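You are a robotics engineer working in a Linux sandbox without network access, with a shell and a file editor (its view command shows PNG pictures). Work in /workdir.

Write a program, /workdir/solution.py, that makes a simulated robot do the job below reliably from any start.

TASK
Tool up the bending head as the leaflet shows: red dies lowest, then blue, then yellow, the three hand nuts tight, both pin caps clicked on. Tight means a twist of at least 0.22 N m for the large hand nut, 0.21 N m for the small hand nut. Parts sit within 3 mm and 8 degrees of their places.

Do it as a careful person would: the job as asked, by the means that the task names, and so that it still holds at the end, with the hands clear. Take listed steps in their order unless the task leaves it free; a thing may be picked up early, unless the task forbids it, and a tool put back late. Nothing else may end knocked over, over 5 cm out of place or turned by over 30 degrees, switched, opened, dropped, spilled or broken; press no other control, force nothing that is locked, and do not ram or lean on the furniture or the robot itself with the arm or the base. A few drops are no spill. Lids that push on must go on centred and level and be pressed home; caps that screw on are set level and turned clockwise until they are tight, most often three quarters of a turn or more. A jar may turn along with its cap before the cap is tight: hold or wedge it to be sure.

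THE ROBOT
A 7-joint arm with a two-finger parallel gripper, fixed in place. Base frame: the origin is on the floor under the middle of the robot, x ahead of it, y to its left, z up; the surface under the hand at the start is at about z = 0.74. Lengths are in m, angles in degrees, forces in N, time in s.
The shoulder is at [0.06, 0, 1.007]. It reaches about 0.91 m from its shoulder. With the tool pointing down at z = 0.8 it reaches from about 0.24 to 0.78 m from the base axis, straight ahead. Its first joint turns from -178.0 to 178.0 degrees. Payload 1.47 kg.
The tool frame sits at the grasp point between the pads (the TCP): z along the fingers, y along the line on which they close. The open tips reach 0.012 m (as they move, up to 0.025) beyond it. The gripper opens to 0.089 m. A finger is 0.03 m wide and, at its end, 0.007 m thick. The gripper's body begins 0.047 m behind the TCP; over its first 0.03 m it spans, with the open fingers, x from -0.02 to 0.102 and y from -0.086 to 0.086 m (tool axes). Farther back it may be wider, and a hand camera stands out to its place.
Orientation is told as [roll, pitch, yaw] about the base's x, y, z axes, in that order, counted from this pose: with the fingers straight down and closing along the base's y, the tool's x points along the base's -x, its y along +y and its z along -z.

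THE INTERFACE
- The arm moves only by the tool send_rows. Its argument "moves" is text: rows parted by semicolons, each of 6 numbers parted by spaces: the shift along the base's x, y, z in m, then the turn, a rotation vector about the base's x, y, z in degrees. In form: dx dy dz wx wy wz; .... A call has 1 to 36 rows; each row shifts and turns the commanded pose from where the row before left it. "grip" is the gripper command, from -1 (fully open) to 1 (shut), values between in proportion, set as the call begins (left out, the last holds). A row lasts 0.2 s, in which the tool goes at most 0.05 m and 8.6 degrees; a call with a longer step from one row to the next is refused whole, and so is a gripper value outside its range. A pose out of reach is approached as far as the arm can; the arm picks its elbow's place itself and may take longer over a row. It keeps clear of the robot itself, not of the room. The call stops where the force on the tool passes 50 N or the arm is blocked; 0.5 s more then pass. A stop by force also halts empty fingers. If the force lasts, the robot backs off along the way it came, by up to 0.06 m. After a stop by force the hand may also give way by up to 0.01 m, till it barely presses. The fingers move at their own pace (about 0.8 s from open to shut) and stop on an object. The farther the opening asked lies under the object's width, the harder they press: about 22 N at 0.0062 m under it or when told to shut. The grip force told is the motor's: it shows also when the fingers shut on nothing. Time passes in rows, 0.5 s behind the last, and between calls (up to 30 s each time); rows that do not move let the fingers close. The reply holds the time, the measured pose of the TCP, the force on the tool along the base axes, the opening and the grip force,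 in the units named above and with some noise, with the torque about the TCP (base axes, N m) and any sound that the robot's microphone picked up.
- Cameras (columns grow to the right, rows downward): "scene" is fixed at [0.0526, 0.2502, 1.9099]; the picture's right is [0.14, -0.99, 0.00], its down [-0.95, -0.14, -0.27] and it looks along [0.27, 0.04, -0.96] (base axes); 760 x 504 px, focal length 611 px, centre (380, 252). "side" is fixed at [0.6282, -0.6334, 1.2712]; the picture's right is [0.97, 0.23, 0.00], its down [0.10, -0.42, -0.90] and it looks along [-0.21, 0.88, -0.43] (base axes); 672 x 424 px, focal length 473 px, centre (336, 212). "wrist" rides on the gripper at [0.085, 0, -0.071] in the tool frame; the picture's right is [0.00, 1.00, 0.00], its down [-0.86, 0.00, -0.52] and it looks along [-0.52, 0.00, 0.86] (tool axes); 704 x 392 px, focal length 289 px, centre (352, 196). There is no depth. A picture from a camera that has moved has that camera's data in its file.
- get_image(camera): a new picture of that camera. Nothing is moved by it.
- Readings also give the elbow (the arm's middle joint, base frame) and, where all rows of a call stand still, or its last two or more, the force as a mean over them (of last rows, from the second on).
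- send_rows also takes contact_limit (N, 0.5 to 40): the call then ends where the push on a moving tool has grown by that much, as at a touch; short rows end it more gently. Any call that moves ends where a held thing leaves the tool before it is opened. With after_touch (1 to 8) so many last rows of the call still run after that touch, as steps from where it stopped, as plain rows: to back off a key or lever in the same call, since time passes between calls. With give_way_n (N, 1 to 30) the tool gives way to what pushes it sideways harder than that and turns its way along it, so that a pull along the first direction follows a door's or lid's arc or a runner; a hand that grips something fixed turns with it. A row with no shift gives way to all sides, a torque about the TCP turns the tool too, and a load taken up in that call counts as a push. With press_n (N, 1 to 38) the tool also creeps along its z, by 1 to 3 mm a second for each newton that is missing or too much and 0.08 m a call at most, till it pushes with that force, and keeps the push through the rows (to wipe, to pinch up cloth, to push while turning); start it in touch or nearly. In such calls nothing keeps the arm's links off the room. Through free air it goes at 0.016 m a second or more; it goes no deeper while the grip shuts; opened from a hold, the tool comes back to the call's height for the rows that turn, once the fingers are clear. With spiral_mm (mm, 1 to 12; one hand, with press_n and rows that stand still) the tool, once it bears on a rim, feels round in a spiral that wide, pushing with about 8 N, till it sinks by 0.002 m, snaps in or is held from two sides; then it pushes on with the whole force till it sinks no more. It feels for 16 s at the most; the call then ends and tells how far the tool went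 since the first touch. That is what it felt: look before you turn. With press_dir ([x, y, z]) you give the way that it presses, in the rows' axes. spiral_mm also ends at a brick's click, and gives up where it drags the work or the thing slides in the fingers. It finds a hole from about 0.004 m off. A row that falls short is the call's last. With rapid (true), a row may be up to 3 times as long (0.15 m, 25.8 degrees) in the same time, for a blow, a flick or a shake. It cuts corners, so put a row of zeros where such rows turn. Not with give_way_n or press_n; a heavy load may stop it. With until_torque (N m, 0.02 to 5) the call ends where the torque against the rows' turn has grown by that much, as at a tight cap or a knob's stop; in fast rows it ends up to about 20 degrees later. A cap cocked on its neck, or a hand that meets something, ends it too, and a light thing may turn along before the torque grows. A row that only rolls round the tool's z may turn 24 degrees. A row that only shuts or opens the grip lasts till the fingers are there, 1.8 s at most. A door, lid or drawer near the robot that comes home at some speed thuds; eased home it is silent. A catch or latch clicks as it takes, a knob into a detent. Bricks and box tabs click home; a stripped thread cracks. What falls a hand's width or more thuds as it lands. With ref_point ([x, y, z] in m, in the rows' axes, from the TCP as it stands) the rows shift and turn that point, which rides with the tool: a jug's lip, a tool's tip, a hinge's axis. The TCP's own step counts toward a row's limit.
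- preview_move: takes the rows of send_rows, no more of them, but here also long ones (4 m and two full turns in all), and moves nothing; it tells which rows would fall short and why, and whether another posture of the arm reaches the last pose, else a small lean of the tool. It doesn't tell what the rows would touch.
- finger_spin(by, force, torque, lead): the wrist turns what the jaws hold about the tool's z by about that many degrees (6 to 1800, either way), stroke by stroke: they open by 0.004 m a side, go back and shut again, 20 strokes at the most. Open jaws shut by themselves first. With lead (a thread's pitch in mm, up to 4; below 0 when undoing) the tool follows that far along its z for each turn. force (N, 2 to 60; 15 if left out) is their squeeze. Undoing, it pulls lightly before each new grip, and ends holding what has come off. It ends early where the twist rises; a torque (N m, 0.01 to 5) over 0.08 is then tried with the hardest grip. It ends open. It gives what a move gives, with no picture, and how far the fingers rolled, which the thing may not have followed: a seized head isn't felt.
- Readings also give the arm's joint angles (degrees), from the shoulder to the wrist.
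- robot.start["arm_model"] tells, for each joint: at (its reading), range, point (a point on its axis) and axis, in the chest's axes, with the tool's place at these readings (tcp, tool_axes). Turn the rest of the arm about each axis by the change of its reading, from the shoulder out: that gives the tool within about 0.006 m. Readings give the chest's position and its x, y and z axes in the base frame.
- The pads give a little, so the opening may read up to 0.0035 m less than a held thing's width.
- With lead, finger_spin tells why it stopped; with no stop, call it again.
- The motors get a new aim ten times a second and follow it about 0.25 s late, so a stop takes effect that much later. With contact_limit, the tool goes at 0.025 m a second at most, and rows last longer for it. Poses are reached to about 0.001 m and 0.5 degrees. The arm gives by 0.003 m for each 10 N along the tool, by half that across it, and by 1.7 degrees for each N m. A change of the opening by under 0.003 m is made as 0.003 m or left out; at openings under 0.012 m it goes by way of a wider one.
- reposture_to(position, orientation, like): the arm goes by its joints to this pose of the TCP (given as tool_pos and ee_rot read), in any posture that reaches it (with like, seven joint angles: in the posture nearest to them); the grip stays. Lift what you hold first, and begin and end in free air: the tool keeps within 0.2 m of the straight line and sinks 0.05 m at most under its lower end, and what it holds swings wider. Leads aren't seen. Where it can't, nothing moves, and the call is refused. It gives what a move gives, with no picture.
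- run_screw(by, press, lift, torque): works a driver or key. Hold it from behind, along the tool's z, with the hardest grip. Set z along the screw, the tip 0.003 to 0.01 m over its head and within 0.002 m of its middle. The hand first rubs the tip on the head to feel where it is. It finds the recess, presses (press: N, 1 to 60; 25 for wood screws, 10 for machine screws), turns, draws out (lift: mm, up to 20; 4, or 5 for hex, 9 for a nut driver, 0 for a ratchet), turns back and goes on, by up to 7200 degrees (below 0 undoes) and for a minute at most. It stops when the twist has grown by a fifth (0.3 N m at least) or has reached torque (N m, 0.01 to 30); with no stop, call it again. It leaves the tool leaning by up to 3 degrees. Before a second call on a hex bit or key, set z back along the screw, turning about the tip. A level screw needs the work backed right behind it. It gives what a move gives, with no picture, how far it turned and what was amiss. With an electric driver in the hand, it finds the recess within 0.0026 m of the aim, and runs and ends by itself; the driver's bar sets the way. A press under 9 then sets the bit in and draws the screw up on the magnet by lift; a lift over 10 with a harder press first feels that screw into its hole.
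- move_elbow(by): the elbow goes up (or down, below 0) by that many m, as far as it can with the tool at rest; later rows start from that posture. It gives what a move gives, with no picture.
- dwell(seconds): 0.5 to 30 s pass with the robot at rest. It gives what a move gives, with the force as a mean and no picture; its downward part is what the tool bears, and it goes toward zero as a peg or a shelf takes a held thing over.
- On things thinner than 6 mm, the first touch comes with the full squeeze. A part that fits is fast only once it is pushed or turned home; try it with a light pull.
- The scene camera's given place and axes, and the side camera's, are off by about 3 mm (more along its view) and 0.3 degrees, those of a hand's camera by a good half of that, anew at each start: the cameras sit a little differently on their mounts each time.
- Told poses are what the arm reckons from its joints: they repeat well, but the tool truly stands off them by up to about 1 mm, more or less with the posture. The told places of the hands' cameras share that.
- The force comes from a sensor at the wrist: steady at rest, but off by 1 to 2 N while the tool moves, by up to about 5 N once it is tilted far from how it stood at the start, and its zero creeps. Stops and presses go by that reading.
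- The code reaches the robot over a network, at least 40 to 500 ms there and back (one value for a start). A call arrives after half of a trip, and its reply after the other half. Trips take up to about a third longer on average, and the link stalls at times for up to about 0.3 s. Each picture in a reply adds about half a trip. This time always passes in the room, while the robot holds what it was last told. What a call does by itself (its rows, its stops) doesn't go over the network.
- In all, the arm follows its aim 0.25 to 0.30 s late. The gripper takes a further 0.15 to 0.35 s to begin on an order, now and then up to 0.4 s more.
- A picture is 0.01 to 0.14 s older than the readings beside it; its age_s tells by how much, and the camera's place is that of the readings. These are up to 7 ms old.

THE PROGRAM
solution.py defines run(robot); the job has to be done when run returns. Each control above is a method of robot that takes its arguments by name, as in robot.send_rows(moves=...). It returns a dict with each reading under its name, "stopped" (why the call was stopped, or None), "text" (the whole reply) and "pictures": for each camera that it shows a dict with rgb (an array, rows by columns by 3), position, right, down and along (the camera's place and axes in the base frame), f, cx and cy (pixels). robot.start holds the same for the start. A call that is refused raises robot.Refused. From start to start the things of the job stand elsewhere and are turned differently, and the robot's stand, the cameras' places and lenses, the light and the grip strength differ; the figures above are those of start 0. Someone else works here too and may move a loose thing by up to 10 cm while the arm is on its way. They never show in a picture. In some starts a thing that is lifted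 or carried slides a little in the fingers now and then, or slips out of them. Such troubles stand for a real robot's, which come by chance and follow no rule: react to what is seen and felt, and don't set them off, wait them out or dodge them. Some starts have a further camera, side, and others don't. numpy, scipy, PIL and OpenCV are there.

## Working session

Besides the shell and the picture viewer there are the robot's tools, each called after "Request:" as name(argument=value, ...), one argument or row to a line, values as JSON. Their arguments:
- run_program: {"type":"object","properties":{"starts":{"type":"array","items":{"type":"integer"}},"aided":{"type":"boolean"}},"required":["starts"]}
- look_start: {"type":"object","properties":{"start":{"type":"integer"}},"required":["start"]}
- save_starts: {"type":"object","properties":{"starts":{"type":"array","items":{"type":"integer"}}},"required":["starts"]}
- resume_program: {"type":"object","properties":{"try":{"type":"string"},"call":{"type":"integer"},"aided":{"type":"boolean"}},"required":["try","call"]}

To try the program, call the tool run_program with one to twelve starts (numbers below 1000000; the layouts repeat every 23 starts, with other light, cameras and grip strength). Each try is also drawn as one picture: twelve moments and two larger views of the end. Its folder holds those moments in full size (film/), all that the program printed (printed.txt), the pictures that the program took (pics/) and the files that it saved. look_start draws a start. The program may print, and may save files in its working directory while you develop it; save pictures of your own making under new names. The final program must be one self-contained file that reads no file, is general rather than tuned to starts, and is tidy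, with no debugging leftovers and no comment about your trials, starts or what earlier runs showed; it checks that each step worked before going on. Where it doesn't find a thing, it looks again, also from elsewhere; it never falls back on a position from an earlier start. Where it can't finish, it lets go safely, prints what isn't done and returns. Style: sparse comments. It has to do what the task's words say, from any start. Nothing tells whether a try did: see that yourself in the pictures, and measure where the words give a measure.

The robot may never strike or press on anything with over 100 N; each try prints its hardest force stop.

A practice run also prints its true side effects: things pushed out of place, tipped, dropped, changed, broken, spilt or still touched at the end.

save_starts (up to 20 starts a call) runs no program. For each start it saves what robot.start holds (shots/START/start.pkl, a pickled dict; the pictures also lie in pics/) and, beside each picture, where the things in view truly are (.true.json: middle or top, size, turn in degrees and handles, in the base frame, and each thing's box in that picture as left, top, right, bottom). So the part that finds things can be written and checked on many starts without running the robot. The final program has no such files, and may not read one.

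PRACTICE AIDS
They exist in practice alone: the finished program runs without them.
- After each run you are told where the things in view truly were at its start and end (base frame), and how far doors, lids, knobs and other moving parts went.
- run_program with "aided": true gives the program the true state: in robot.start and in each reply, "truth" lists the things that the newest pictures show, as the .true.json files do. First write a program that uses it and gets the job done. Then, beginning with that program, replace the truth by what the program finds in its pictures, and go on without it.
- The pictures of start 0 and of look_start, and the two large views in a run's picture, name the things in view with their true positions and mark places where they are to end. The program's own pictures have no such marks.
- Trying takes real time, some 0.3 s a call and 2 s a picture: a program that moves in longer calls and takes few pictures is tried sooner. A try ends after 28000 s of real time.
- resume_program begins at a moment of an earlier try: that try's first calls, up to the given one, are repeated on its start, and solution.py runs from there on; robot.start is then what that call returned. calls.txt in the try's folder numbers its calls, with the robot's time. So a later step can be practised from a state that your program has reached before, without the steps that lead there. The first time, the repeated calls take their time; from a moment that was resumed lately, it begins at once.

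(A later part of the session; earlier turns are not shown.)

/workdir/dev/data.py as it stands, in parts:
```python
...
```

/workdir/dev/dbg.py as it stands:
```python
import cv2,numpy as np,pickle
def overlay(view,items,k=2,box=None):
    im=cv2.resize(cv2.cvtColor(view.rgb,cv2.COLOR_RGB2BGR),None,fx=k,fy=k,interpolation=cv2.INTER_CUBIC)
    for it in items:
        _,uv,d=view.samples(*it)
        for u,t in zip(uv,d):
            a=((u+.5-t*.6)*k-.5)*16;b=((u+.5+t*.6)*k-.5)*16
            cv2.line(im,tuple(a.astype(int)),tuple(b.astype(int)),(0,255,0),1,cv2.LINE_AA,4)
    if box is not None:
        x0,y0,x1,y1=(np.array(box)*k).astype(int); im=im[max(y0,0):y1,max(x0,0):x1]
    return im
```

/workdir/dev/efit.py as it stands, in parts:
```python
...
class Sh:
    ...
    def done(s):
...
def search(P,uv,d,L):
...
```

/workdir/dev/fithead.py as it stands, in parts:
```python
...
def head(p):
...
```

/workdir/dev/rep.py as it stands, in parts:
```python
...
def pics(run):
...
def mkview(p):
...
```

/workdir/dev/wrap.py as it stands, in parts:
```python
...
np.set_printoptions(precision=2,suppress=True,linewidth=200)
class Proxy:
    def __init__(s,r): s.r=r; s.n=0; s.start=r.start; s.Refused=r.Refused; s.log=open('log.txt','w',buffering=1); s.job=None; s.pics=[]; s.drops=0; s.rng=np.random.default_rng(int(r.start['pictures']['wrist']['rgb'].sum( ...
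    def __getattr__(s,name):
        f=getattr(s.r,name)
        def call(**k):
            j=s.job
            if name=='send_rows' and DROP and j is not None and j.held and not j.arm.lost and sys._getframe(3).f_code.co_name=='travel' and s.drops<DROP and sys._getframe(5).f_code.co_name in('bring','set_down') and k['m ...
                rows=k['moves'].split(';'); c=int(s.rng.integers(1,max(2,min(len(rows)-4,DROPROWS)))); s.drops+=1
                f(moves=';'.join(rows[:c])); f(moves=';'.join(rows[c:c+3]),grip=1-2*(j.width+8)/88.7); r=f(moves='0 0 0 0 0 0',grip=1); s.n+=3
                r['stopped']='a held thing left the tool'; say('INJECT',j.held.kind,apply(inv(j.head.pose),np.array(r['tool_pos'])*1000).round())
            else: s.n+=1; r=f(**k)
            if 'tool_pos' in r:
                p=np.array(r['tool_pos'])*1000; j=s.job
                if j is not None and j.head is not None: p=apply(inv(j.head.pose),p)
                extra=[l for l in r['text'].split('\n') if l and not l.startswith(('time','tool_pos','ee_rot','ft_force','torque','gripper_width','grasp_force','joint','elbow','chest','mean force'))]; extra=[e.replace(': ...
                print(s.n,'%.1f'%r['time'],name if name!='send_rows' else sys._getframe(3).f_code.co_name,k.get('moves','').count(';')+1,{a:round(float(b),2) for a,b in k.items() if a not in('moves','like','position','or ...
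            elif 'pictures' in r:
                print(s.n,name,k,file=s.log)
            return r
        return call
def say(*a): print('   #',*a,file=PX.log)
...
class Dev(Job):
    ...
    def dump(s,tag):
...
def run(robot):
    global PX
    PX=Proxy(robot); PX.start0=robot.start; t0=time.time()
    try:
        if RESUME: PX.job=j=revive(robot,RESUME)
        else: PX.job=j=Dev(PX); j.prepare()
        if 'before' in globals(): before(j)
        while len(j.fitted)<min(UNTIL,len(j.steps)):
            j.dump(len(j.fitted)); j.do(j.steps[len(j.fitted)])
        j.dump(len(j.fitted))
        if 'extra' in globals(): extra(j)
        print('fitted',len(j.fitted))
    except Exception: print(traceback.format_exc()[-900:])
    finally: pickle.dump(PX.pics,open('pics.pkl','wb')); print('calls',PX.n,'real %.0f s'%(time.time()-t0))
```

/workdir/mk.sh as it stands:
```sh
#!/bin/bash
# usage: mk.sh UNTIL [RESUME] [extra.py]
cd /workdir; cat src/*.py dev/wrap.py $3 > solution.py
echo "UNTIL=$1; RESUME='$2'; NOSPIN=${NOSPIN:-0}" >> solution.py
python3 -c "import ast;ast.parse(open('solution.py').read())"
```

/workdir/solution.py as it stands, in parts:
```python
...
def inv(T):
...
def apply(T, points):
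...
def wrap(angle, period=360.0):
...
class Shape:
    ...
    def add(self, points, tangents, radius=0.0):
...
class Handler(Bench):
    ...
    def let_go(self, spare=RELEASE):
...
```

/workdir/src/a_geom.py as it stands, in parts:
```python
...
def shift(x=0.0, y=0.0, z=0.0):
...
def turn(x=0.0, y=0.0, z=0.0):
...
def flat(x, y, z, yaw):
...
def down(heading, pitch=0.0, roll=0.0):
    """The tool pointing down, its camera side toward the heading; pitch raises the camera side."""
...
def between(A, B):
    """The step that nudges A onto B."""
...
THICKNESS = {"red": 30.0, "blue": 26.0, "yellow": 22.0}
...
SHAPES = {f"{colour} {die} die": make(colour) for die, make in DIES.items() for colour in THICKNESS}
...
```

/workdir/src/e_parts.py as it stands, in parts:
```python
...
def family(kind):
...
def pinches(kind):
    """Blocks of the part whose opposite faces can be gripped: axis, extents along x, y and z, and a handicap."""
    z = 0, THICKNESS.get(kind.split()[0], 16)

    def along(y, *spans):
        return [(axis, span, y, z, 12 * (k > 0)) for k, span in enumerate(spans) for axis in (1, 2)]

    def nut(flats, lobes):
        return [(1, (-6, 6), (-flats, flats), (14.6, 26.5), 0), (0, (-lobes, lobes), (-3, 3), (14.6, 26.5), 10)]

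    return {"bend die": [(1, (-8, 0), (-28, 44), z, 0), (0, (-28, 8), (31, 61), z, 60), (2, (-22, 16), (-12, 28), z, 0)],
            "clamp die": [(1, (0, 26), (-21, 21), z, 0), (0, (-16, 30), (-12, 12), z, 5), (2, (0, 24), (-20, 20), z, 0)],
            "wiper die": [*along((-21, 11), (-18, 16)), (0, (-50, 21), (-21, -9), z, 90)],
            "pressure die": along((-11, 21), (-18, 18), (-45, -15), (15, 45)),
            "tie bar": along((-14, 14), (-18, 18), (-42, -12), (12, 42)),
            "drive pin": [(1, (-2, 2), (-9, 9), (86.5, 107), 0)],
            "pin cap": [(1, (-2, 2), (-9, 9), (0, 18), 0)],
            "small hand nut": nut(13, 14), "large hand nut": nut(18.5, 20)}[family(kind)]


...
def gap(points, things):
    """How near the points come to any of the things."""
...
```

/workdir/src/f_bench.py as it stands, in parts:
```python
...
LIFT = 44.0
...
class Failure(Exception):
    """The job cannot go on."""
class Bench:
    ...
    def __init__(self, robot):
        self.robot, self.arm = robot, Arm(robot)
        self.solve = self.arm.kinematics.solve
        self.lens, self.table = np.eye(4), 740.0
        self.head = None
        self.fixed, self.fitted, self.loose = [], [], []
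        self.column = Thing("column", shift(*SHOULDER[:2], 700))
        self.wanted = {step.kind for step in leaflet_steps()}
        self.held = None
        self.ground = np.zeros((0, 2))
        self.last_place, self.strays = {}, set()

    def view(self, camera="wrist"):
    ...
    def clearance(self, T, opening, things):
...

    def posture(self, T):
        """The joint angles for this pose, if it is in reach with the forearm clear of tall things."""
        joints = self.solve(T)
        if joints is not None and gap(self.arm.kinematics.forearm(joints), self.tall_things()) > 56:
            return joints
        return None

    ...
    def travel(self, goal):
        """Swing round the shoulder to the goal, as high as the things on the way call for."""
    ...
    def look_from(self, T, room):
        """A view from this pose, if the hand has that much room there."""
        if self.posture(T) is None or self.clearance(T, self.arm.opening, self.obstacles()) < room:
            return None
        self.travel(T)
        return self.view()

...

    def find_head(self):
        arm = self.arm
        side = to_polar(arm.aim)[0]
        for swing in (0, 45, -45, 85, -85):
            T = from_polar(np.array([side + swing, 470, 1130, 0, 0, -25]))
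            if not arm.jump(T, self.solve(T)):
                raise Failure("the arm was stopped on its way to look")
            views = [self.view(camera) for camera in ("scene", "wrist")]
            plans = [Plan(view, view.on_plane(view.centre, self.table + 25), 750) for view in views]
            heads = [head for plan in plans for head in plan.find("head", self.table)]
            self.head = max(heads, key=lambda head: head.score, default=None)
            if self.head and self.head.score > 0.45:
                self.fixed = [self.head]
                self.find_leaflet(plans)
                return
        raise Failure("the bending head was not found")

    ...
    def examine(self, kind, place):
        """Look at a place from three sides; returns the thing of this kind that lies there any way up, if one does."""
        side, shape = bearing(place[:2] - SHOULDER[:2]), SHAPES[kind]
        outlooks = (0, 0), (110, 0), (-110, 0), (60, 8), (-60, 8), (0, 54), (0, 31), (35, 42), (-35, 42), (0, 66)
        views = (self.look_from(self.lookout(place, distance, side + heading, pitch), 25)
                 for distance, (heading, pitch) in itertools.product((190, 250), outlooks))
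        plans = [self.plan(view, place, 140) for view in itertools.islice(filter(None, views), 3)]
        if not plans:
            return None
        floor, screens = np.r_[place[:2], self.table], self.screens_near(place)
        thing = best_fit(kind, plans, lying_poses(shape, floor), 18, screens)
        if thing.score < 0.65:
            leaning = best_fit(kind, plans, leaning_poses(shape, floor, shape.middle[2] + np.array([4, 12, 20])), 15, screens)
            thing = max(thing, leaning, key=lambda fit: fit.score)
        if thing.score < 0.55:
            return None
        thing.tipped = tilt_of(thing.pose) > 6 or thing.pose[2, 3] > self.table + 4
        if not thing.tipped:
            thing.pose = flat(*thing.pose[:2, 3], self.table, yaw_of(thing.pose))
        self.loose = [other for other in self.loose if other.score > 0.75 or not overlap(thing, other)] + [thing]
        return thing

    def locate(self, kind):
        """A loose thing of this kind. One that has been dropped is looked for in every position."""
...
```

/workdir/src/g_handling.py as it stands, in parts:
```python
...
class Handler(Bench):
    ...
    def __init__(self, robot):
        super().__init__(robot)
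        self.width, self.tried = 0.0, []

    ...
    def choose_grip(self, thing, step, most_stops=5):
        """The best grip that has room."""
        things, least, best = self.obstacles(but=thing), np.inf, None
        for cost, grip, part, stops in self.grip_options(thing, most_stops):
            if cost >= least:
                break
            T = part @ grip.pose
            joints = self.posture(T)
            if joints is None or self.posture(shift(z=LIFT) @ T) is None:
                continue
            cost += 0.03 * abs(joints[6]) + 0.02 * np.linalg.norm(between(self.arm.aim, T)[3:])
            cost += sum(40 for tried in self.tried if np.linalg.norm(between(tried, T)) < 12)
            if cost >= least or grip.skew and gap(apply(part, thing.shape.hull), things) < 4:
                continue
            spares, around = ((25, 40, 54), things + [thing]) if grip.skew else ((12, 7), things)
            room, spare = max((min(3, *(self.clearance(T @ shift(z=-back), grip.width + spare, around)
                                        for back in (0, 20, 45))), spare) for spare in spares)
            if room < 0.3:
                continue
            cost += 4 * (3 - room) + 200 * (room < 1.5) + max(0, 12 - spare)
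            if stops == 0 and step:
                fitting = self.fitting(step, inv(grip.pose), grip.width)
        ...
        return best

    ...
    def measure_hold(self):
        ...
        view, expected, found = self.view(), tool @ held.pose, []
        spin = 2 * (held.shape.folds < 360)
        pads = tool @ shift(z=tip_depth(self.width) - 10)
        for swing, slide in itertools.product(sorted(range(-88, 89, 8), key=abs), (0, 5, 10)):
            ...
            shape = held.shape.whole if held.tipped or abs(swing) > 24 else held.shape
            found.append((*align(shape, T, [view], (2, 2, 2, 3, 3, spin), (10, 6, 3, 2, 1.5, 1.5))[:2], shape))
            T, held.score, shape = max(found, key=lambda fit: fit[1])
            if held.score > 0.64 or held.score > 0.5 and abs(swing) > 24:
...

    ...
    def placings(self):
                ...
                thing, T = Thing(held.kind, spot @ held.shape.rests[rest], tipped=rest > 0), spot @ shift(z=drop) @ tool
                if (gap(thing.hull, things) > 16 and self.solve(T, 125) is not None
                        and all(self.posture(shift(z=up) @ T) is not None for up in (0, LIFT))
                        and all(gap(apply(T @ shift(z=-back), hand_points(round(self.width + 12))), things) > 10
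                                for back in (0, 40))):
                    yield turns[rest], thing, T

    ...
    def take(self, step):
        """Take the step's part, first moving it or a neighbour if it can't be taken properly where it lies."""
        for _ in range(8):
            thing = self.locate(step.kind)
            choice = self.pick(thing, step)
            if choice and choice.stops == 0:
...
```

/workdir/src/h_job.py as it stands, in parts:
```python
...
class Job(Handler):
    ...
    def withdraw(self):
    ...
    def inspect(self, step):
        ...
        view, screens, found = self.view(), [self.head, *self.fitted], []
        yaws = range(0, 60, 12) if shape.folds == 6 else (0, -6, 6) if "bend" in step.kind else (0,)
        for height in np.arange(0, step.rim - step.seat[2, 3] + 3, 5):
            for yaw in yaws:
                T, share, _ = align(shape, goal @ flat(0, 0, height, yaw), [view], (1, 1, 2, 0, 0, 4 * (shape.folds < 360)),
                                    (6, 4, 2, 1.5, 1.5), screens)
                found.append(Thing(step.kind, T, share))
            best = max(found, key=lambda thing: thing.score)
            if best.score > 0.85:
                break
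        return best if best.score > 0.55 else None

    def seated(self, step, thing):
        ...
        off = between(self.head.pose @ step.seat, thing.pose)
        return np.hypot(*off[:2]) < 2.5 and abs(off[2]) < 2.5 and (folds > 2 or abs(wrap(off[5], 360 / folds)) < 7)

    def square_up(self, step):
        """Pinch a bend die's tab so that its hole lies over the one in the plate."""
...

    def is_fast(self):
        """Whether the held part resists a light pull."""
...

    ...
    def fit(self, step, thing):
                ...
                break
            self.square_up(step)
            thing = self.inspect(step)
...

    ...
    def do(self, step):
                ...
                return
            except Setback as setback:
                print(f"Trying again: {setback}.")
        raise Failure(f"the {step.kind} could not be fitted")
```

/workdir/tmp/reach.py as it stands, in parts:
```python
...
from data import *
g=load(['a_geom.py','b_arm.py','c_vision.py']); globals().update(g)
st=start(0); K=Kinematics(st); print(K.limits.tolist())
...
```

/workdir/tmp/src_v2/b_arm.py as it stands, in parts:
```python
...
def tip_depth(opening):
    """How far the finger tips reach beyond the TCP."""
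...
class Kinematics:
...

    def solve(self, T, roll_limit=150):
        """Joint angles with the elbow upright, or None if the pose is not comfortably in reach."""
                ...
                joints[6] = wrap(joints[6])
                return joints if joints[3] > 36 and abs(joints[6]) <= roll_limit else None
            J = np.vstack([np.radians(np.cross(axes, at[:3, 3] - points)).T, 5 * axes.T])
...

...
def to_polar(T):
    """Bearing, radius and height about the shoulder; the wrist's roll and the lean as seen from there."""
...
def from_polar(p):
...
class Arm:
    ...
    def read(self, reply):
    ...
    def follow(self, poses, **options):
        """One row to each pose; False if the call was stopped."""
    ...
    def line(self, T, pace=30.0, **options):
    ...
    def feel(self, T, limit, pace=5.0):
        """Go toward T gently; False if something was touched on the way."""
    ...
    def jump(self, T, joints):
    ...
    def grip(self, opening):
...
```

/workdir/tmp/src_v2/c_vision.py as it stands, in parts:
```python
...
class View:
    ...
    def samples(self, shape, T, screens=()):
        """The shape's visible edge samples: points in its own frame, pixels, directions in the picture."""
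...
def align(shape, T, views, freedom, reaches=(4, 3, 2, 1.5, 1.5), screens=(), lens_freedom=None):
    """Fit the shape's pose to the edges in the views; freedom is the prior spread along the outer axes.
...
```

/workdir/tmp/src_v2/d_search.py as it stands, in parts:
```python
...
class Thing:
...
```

View /workdir/tmp/a.png

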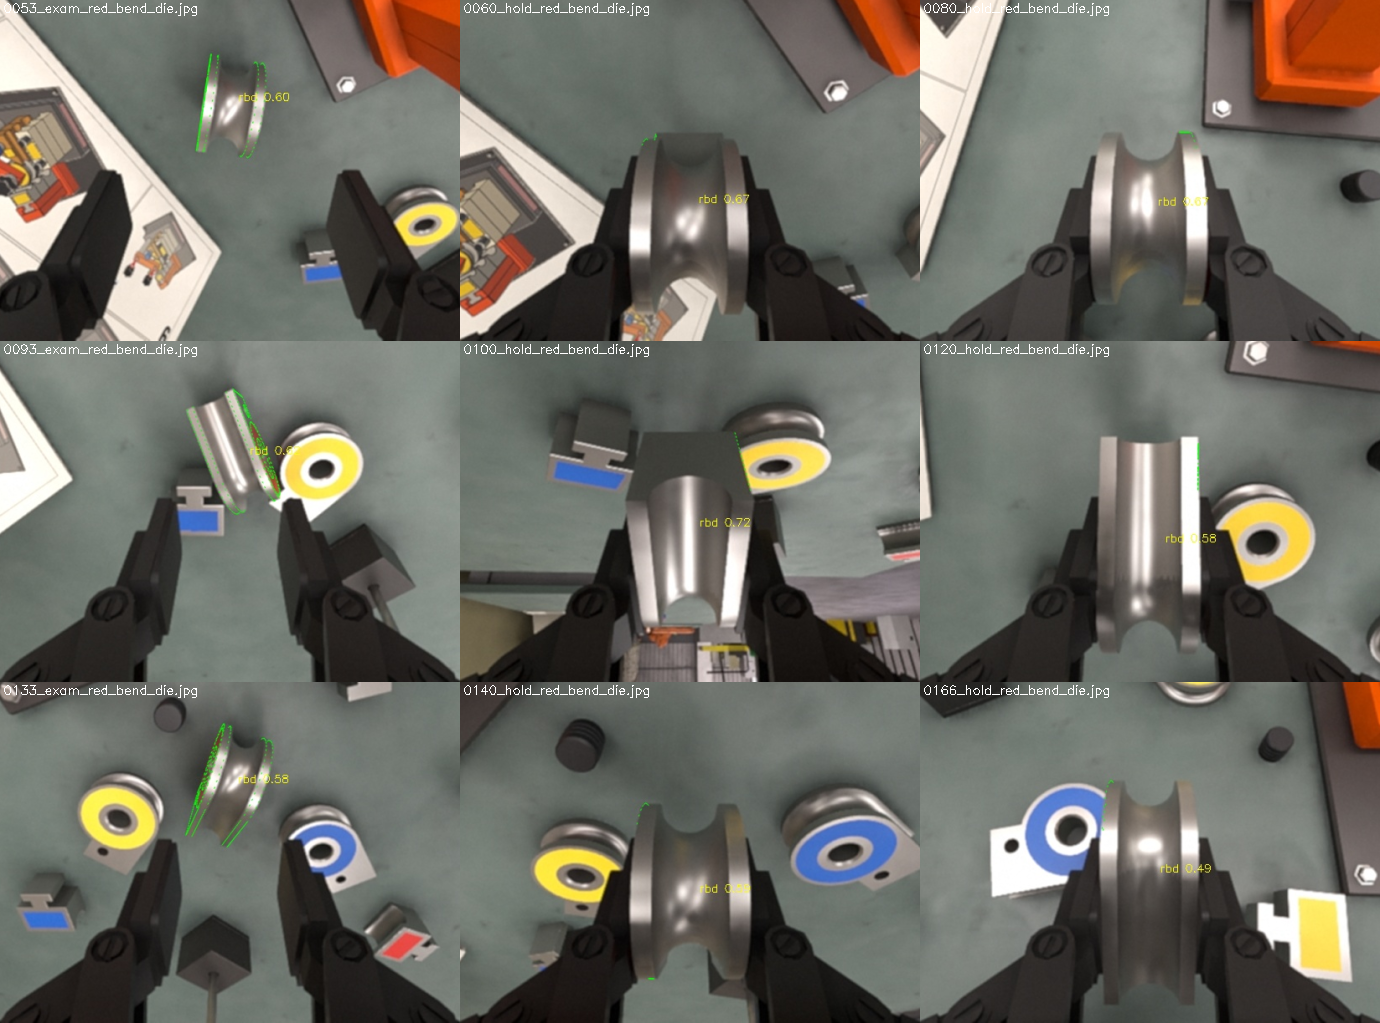

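```bash
cd /workdir && python3 - <<'E'
import sys,glob,collections; sys.path.insert(0,'dev')
from rep import *
N=collections.defaultdict(list)
for s in (2,9,12,13,17,20,21,4):
    for n,p in pics(f'021_start{s}').items():
        if p[6]:
            v=mkview(p); k,h=p[6]; N[family(k)+(' s4' if s==4 else '')].append(len(v.samples(SHAPES[k],p[5]@h)[0]))
for k in N: print(k,sorted(N[k])[:12],max(N[k]))
E
```

```text
bend die [136, 136, 136, 136, 137, 137, 137, 138, 139, 139, 140, 140] 151
drive pin [42, 51, 52, 52, 53, 53, 55] 55
clamp die [79, 79, 79, 80, 80, 80, 81, 83, 83, 83, 83, 83] 91
wiper die [59, 60, 60, 61, 61, 61, 61, 64, 65, 65, 65, 65] 74
pressure die [85, 93, 93, 94, 95, 95, 97, 97, 97, 97, 98, 98] 118
pin cap [33, 33, 35, 36, 36, 36, 37, 37, 37, 38, 40, 40] 48
small hand nut [51, 55, 55, 56, 62, 71, 71, 73, 74] 74
tie bar [85, 85, 91, 92, 92, 92, 92, 92, 96, 100] 100
large hand nut [57, 59, 59, 60, 62, 63, 64, 64, 65, 65, 68, 68] 73
bend die s4 [6, 7, 7, 9, 9, 14, 16, 75] 75
```

```bash
cd /workdir && python3 - <<'E'
import re,glob,numpy as np
for f in sorted(glob.glob('runs/0*/log.txt')):
    g=None;kind=None;n=0;prev=None
    for l in open(f):
        m=re.match(r'\s*# grip (.*?) \[',l)
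        if m: kind=m[1]
        m=re.match(r'(\d+) (\S+) (\w+) (\d+) (\{.*\})? ?\[([^]]*)\] F.* w (\S+) (\S+)(.*)',l)
        if not m: continue
        t=float(m[2]);p=np.array(list(map(float,m[6].split())))
        if m[5] and "'grip': 1.0" in m[5] and float(m[7])>5: g=(t,p,float(m[7])); n+=1
        elif 'left the tool' in l and g:
            r=re.search(r'row (\d+)',l)
            print(f[5:-8].ljust(12),'pick',n,kind.ljust(18),m[3],'row',r[1],'/',m[4],'dt %.1f'%(t-g[0]),'call dur %.1f'%(t-prev),'moved',(p-g[1]).round(),'at',p.round(),'w',g[2])
        prev=t
E
```

```text
015_start1   pick 1 red bend die       travel row 4 / 21 dt 3.3 call dur 1.9 moved [30. -1. 69.] at [-210.   58.  106.] w 55.8
015_start1   pick 5 yellow bend die    line row 2 / 2 dt 2.3 call dur 2.3 moved [ 1.  0. 18.] at [-200.   57.   46.] w 55.8
015_start1   pick 5 yellow bend die    travel row 1 / 19 dt 3.6 call dur 1.3 moved [ 1.  1. 26.] at [-200.   57.   55.] w 55.8
015_start4   pick 1 red bend die       travel row 5 / 13 dt 3.7 call dur 2.3 moved [ 28. -21. 139.] at [-95. 100. 176.] w 55.7
015_start4   pick 2 red bend die       travel row 1 / 17 dt 2.3 call dur 1.1 moved [-0.  1. 24.] at [-105.  138.   62.] w 55.7Traceback (most recent call last):
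  File "<stdin>", line 13, in <module>
AttributeError: 'NoneType' object has no attribute 'ljust'
```

```bash
cd /workdir && cat > dev/slips.py <<'E'
import re,glob,sys,numpy as np
for f in sorted(glob.glob('runs/%s*/log.txt'%sys.argv[1])):
    g=None;kind='?';n=0;prev=0
    for l in open(f):
        m=re.match(r'\s*# grip (.*?) \[',l)
        if m: kind=m[1]
        m=re.match(r'(\d+) (\S+) (\w+) (\d+) (\{.*\})? ?\[([^]]*)\] F.* w (\S+) (\S+)(.*)',l)
        if not m: continue
        t=float(m[2]);p=np.array(list(map(float,m[6].split())))
        if m[5] and "'grip': 1.0" in m[5] and float(m[7])>5: g=(t,p,float(m[7])); n+=1
        elif 'left the tool' in l and g:
            r=re.search(r'row (\d+)',l)
            print(f[5:-8].ljust(12),'pick',n,kind.ljust(18),m[3],'row',r and r[1],'/',m[4],'dt %.1f'%(t-g[0]),'dur %.1f'%(t-prev),'moved',(p-g[1]).round(),'at',p.round(),'w',g[2])
        prev=t
E
python3 dev/slips.py 0 | tail -n +6
```

```text
016_start4   pick 1 ?                  travel row 6 / 6 dt 3.3 dur 2.0 moved [ 0.  0. 75.] at [-122.  122.  111.] w 55.7
016_start4   pick 2 ?                  travel row 1 / 6 dt 2.1 dur 0.9 moved [ 0. -1. 23.] at [-279.   69.   47.] w 71.6
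019_start11  pick 10 red clamp die      travel row 4 / 36 dt 2.4 dur 1.4 moved [11.  6. 60.] at [-357.  -66.   98.] w 41.9
019_start11  pick 24 small hand nut     travel row 1 / 12 dt 1.7 dur 0.7 moved [ 0. -0. 20.] at [221. -99.  61.] w 25.9
019_start13  pick 1 red bend die       travel row 5 / 11 dt 3.3 dur 2.1 moved [ -9. -48. 143.] at [ 20.  92. 166.] w 55.9
019_start14  pick 3 blue bend die      travel row 9 / 20 dt 3.7 dur 2.6 moved [104. 110.  90.] at [-183.  -78.  113.] w 56.0
019_start14  pick 10 red clamp die      travel row 6 / 16 dt 2.9 dur 1.9 moved [ 51. -18.  95.] at [-200.  110.  134.] w 42.0
019_start14  pick 19 yellow pressure die travel row 6 / 27 dt 3.3 dur 2.2 moved [-28.  -4.  68.] at [160. -34. 100.] w 32.0
019_start15  pick 1 red bend die       travel row 12 / 16 dt 4.4 dur 3.3 moved [190.  88. 174.] at [-72.  -3. 197.] w 56.0
019_start4   pick 1 red bend die       travel row 5 / 13 dt 3.6 dur 2.3 moved [-19.   0.  59.] at [-143.  118.   82.] w 56.0
019_start4   pick 2 red bend die       travel row 6 / 13 dt 3.7 dur 2.5 moved [-32.  -0.  63.] at [-155.  118.   86.] w 56.0
019_start7   pick 1 red bend die       travel row 13 / 14 dt 4.7 dur 3.6 moved [183. 115. 176.] at [-16.   9. 198.] w 56.1
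019_start8   pick 3 blue bend die      travel row 14 / 18 dt 5.1 dur 4.0 moved [248. 143. 167.] at [-28.  -1. 189.] w 56.0
019_start9   pick 1 red bend die       travel row 14 / 18 dt 5.7 dur 4.1 moved [281. 146. 159.] at [-33.  -2. 183.] w 55.9
021_start4   pick 1 red bend die       travel row 9 / 16 dt 5.6 dur 3.5 moved [ 60. -51. 145.] at [-64.  76. 176.] w 71.9
```

```bash
cd /workdir && cp -r src tmp/src_v3 && python3 - <<'E'
import re
def sub(f,a,b,n=1):
    s=open('src/'+f).read(); assert s.count(a)>=1,(f,a); open('src/'+f,'w').write(s.replace(a,b) if n==0 else s.replace(a,b,n))
sub('b_arm.py','def solve(self, T, roll_limit=150):','def solve(self, T, roll_limit=150, fold_limit=172):')
sub('b_arm.py','return joints if joints[3] > 36 and abs(joints[6]) <= roll_limit else None','return joints if 36 < joints[3] < fold_limit and abs(joints[6]) <= roll_limit else None')
sub('e_parts.py','''[(1, (-8, 0), (-28, 44), z, 0), (0, (-28, 8), (31, 61), z, 60), (2, (-22, 16), (-12, 28), z, 0)],''',
'''[(1, (-8, 0), (-28, 44), z, 0), (0, (-28, 8), (31, 61), z, 60), (0, (-28, 28), (-2, 8), z, 120),
                         (2, (-22, 16), (-12, 28), z, 0)],''')
sub('f_bench.py','''    def posture(self, T):
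        """The joint angles for this pose, if it is in reach with the forearm clear of tall things."""
        joints = self.solve(T)''','''    def posture(self, T, **limits):
        """The joint angles for this pose, if it is in reach with the forearm clear of tall things."""
        joints = self.solve(T, **limits)''')
sub('f_bench.py','if self.posture(T) is None or self.clearance(T, self.arm.opening','if self.posture(T, fold_limit=158) is None or self.clearance(T, self.arm.opening')
sub('f_bench.py','''    def find_head(self):
        arm = self.arm
        side = to_polar(arm.aim)[0]
        for swing in (0, 45, -45, 85, -85):
            T = from_polar(np.array([side + swing, 470, 1130, 0, 0, -25]))
            if not arm.jump(T, self.solve(T)):
                raise Failure("the arm was stopped on its way to look")
''','''    def overlook(self, side):
        """Go by the joints to a pose high over the bench, with the elbow upright."""
        T = from_polar(np.array([side, 470, 1130, 0, 0, -25]))
        if not self.arm.jump(T, self.solve(T)):
            raise Failure("the arm was stopped on its way up")

    def untwist(self):
        arm = self.arm
        if np.abs(arm.joints[[2, 4]]).max() > 65:
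            arm.line(shift(z=max(1, 1080 - arm.aim[2, 3])) @ arm.aim)
            self.overlook(to_polar(arm.aim)[0])

    def find_head(self):
        side = to_polar(self.arm.aim)[0]
        for swing in (0, 45, -45, 85, -85):
            self.overlook(side + swing)
''')
sub('f_bench.py','''        if thing.score < 0.65:
            leaning''','''        if thing.score < (0.65 if self.tried else 0.54):
            leaning''')
sub('f_bench.py','if thing.score < 0.55:\n            return None','if thing.score < 0.52:\n            return None')
sub('f_bench.py','self.last_place, self.strays = {}, set()','self.last_place, self.strays, self.tried = {}, set(), []')
sub('g_handling.py','self.width, self.tried = 0.0, []','self.width = 0.0')
sub('g_handling.py','cost += 0.03 * abs(joints[6]) + 0.02','cost += 0.03 * abs(joints[6]) + max(0, joints[3] - 160) + 0.02')
sub('g_handling.py','''        spin = 2 * (held.shape.folds < 360)
        pads =''','''        if len(view.samples(held.shape.whole, expected)[0]) < 28:
            return None
        spin = 2 * (held.shape.folds < 360)
        pads =''')
sub('g_handling.py','''            found.append((*align(shape, T, [view], (2, 2, 2, 3, 3, spin), (10, 6, 3, 2, 1.5, 1.5))[:2], shape))
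''','''            T, share, _ = align(shape, T, [view], (2, 2, 2, 3, 3, spin), (10, 6, 3, 2, 1.5, 1.5))
            found.append((T, share * min(1, len(view.samples(shape, T)[0]) / 30), shape))
''')
sub('g_handling.py','''                if (gap(thing.hull, things) > 16 and self.solve(T, 125) is not None
                        and all(self.posture(shift(z=up) @ T) is not None for up in (0, LIFT))
''','''                if (gap(thing.hull, things) > 16
                        and all(self.posture(P, roll_limit=125, fold_limit=152) is not None
                                for P in (T, shift(z=LIFT) @ T, T @ shift(z=-45)))
''')
sub('g_handling.py','''        for _ in range(8):
            thing = self.locate(step.kind)''','''        for _ in range(8):
            self.untwist()
            thing = self.locate(step.kind)''')
sub('h_job.py','(0, -6, 6) if "bend" in step.kind else (0,)','sorted(range(-40, 41, 8), key=abs) if "bend" in step.kind else (0,)')
sub('h_job.py','''        for height in np.arange(0, step.rim - step.seat[2, 3] + 3, 5):
            for yaw in yaws:
                T, share, _ = align(shape, goal @ flat(0, 0, height, yaw), [view], (1, 1, 2, 0, 0, 4 * (shape.folds < 360)),
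                                    (6, 4, 2, 1.5, 1.5), screens)
                found.append(Thing(step.kind, T, share))
            best = max(found, key=lambda thing: thing.score)
            if best.score > 0.85:
                break
''','''        for height in np.arange(0, step.rim - step.seat[2, 3] + 3, 5):
            for yaw in yaws:
                T, share, _ = align(shape, goal @ flat(0, 0, height, yaw), [view], (1, 1, 2, 0, 0, 4 * (shape.folds < 360)),
                                    (6, 4, 2, 1.5, 1.5), screens)
                found.append(Thing(step.kind, T, share))
            best = max(found, key=lambda thing: thing.score)
            if best.score > 0.85:
                break
''')
s=open('src/h_job.py').read()
a=s.index('    def square_up'); b=s.index('    def is_fast')
s=s[:a]+'''    def square_up(self, step, thing):
        """Pinch a bend die's tab and turn the die so that its hole lies over the one in the plate."""
        arm, seat = self.arm, self.head.pose @ step.seat
        off = between(seat, thing.pose)[5]
        for depth in (13, 10, 7, 5):
            pinch = shift(-10, 45, THICKNESS[step.kind.split()[0]] + tip_depth(36) - depth) @ down(90)
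            path = [seat @ turn(z=yaw) @ pinch for yaw in np.linspace(off, 0, int(abs(off) / 3) + 2)]
            if all(self.clearance(T, 47, [self.head]) > 1.5 for T in path):
                break
        arm.grip(47)
        self.travel(shift(z=self.table + 190 - path[0][2, 3]) @ path[0])
        if arm.line(shift(z=25) @ path[0], 15) and arm.feel(path[0], 5, 3):
            arm.grip(0)
            arm.follow(path + path[-1:])
            arm.grip(43)
        self.withdraw()

'''+s[b:]
s=s.replace('self.square_up(step)','self.square_up(step, thing)')
open('src/h_job.py','w').write(s)
E
grep -n "short" src/g_handling.py | head; grep -h "# lower drive\|# seat drive" runs/021_*/log.txt | cut -c1-110
```

```text
27:            for short in range(0, 46 if step.seat[2, 3] < 100 else 1, 2):
28:                if self.clearance(shift(z=short) @ end, width + RELEASE, [self.head, *self.fitted]) > 1:
29:                    return goal, short
   # lower drive pin end [ -2.67  33.06 145.35] short 0 True calls 1
   # seat drive pin [-0.28  0.26  0.47  0.    0.    0.  ] 0.94
   # lower drive pin end [ -3.    32.41 145.14] short 0 True calls 1
   # seat drive pin [-0.14  0.3   0.7   0.    0.   -0.  ] 0.98
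   # lower drive pin end [ -2.76  32.8  146.05] short 0 True calls 1
   # seat drive pin [-0.36  0.07 -0.07  0.    0.    0.  ] 0.96
   # lower drive pin end [ -2.91  33.03 146.03] short 0 True calls 1
   # seat drive pin [0.18 0.38 0.75 0.   0.   0.  ] 0.92
   # lower drive pin end [ -2.89  28.45 141.64] short 8 True calls 3
   # seat drive pin [ 0.15  0.03 -0.06  0.    0.    0.  ] 0.86
   # lower drive pin end [ -3.38  32.13 146.3 ] short 0 True calls 1
   # seat drive pin [-0.03  0.19 -0.28  0.    0.    0.  ] 0.86
   # lower drive pin end [ -2.35  28.55 142.04] short 8 True calls 1
   # seat drive pin [-0.18  0.92  2.88  0.    0.    0.  ] 0.84
   # seat drive pin [-0.25  0.86  2.93  0.    0.    0.  ] 0.86
   # lower drive pin end [ -3.25  33.86 146.65] short 0 True calls 3
   # seat drive pin [-0.51  0.49  3.04  0.    0.    0.  ] 0.86
   # seat drive pin [-0.48  0.43  3.05  0.    0.    0.  ] 0.86
   # lower drive pin end [ -3.48  33.43 146.65] short 0 True calls 3
   # seat drive pin [-0.62 -0.12  0.58  0.    0.    0.  ] 0.84
```

```bash
cd /workdir && python3 - <<'E'
def sub(f,a,b,n=1):
    s=open(f).read(); assert s.count(a)>=1,(f,a); open(f,'w').write(s.replace(a,b,n))
sub('src/h_job.py','''        return np.hypot(*off[:2]) < 2.5 and abs(off[2]) < 2.5 and (folds > 2 or abs(wrap(off[5], 360 / folds)) < 7)''',
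'''        if folds > 2:
            return np.hypot(*off[:2]) < 2.5 and abs(off[2]) < 4
        return np.hypot(*off[:2]) < 2.5 and abs(off[2]) < 2.5 and abs(wrap(off[5], 360 / folds)) < 7''')
sub('src/h_job.py','''            except Setback as setback:
                print(f"Trying again: {setback}.")
        raise Failure(f"the {step.kind} could not be fitted")
''','''            except (Setback, self.robot.Refused) as setback:
                print(f"Trying again: {setback}.")
        raise Failure(f"the {step.kind} could not be fitted")
''')
sub('dev/wrap.py','''            j.dump(len(j.fitted)); j.do(j.steps[len(j.fitted)])
''','''            j.dump(len(j.fitted)); step=j.steps[len(j.fitted)]; d0=PX.drops; t1=time.time()
            try:
                j.do(step)
                if PX.drops>d0: print('OK',step.kind,'%.0fs'%(time.time()-t1))
            except Failure as e:
                if not DROP: raise
                print('FAIL',e,'call',PX.n); say('FAIL',e); fam=family(step.kind)
                skip={'bend die':['drive pin','tie bar','large hand nut'],'wiper die':['small hand nut'],'pressure die':['pin cap'],'tie bar':['large hand nut']}.get(fam,[])+[fam]
                n=len(j.fitted); j.steps=j.steps[:n]+[s for s in j.steps[n:] if family(s.kind) not in skip]
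                if j.held: j.let_go(); j.withdraw()
''')
sub('dev/wrap.py',"say('INJECT',j.held.kind,apply(inv(j.head.pose),np.array(r['tool_pos'])*1000).round())","m=('INJECT',j.held.kind,apply(inv(j.head.pose),np.array(r['tool_pos'])*1000).round(),'call',s.n); say(*m); bprint(*m); s.done.add(j.held.kind)")
sub('dev/wrap.py',"and s.drops<DROP and","and s.drops<DROP and j.held.kind not in s.done and")
sub('dev/wrap.py',"s.drops=0;","s.drops=0; s.done=set();")
sub('dev/wrap.py',"class Proxy:","import builtins; bprint=builtins.print\ndef print(*a,**k):\n    if str(a[0]).startswith('Trying again') and DROP: return\n    bprint(*a,**k)\nclass Proxy:")
E
cat > tmp/inj.py <<'E'
DROP=8; DROPP={'other':0.3,'drive pin':0.6,'pin cap':0.5,'small hand nut':0.6,'large hand nut':0.5,'tie bar':0.5}; DROPROWS=12; SEED=1
E
python3 dev/plan.py 8 4 20; NOSPIN=1 ./mk.sh 19 '' tmp/inj.py; tail -3 solution.py
```

```text
8  rbd:F r638 c58 lean13 sp7 roll-9 ybd:F r747 c57 lean9 sp12 roll9 rwd:F r582 c39 lean10 sp7 bpd:F r774 c55 lean40 sp12 19.9s
4  tb:F r828 c103 lean50 sp54 sk-15 lhn:D r424 c0 lean0 sp7 5.4s
20  rbd:F r588 c76 lean0 sp12 TAB lhn:D r393 c0 lean0 sp7 5.6s
    finally: pickle.dump(PX.pics,open('pics.pkl','wb')); print('calls',PX.n,'real %.0f s'%(time.time()-t0))
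DROP=8; DROPP={'other':0.3,'drive pin':0.6,'pin cap':0.5,'small hand nut':0.6,'large hand nut':0.5,'tie bar':0.5}; DROPROWS=12; SEED=1
UNTIL=19; RESUME=''; NOSPIN=1
```

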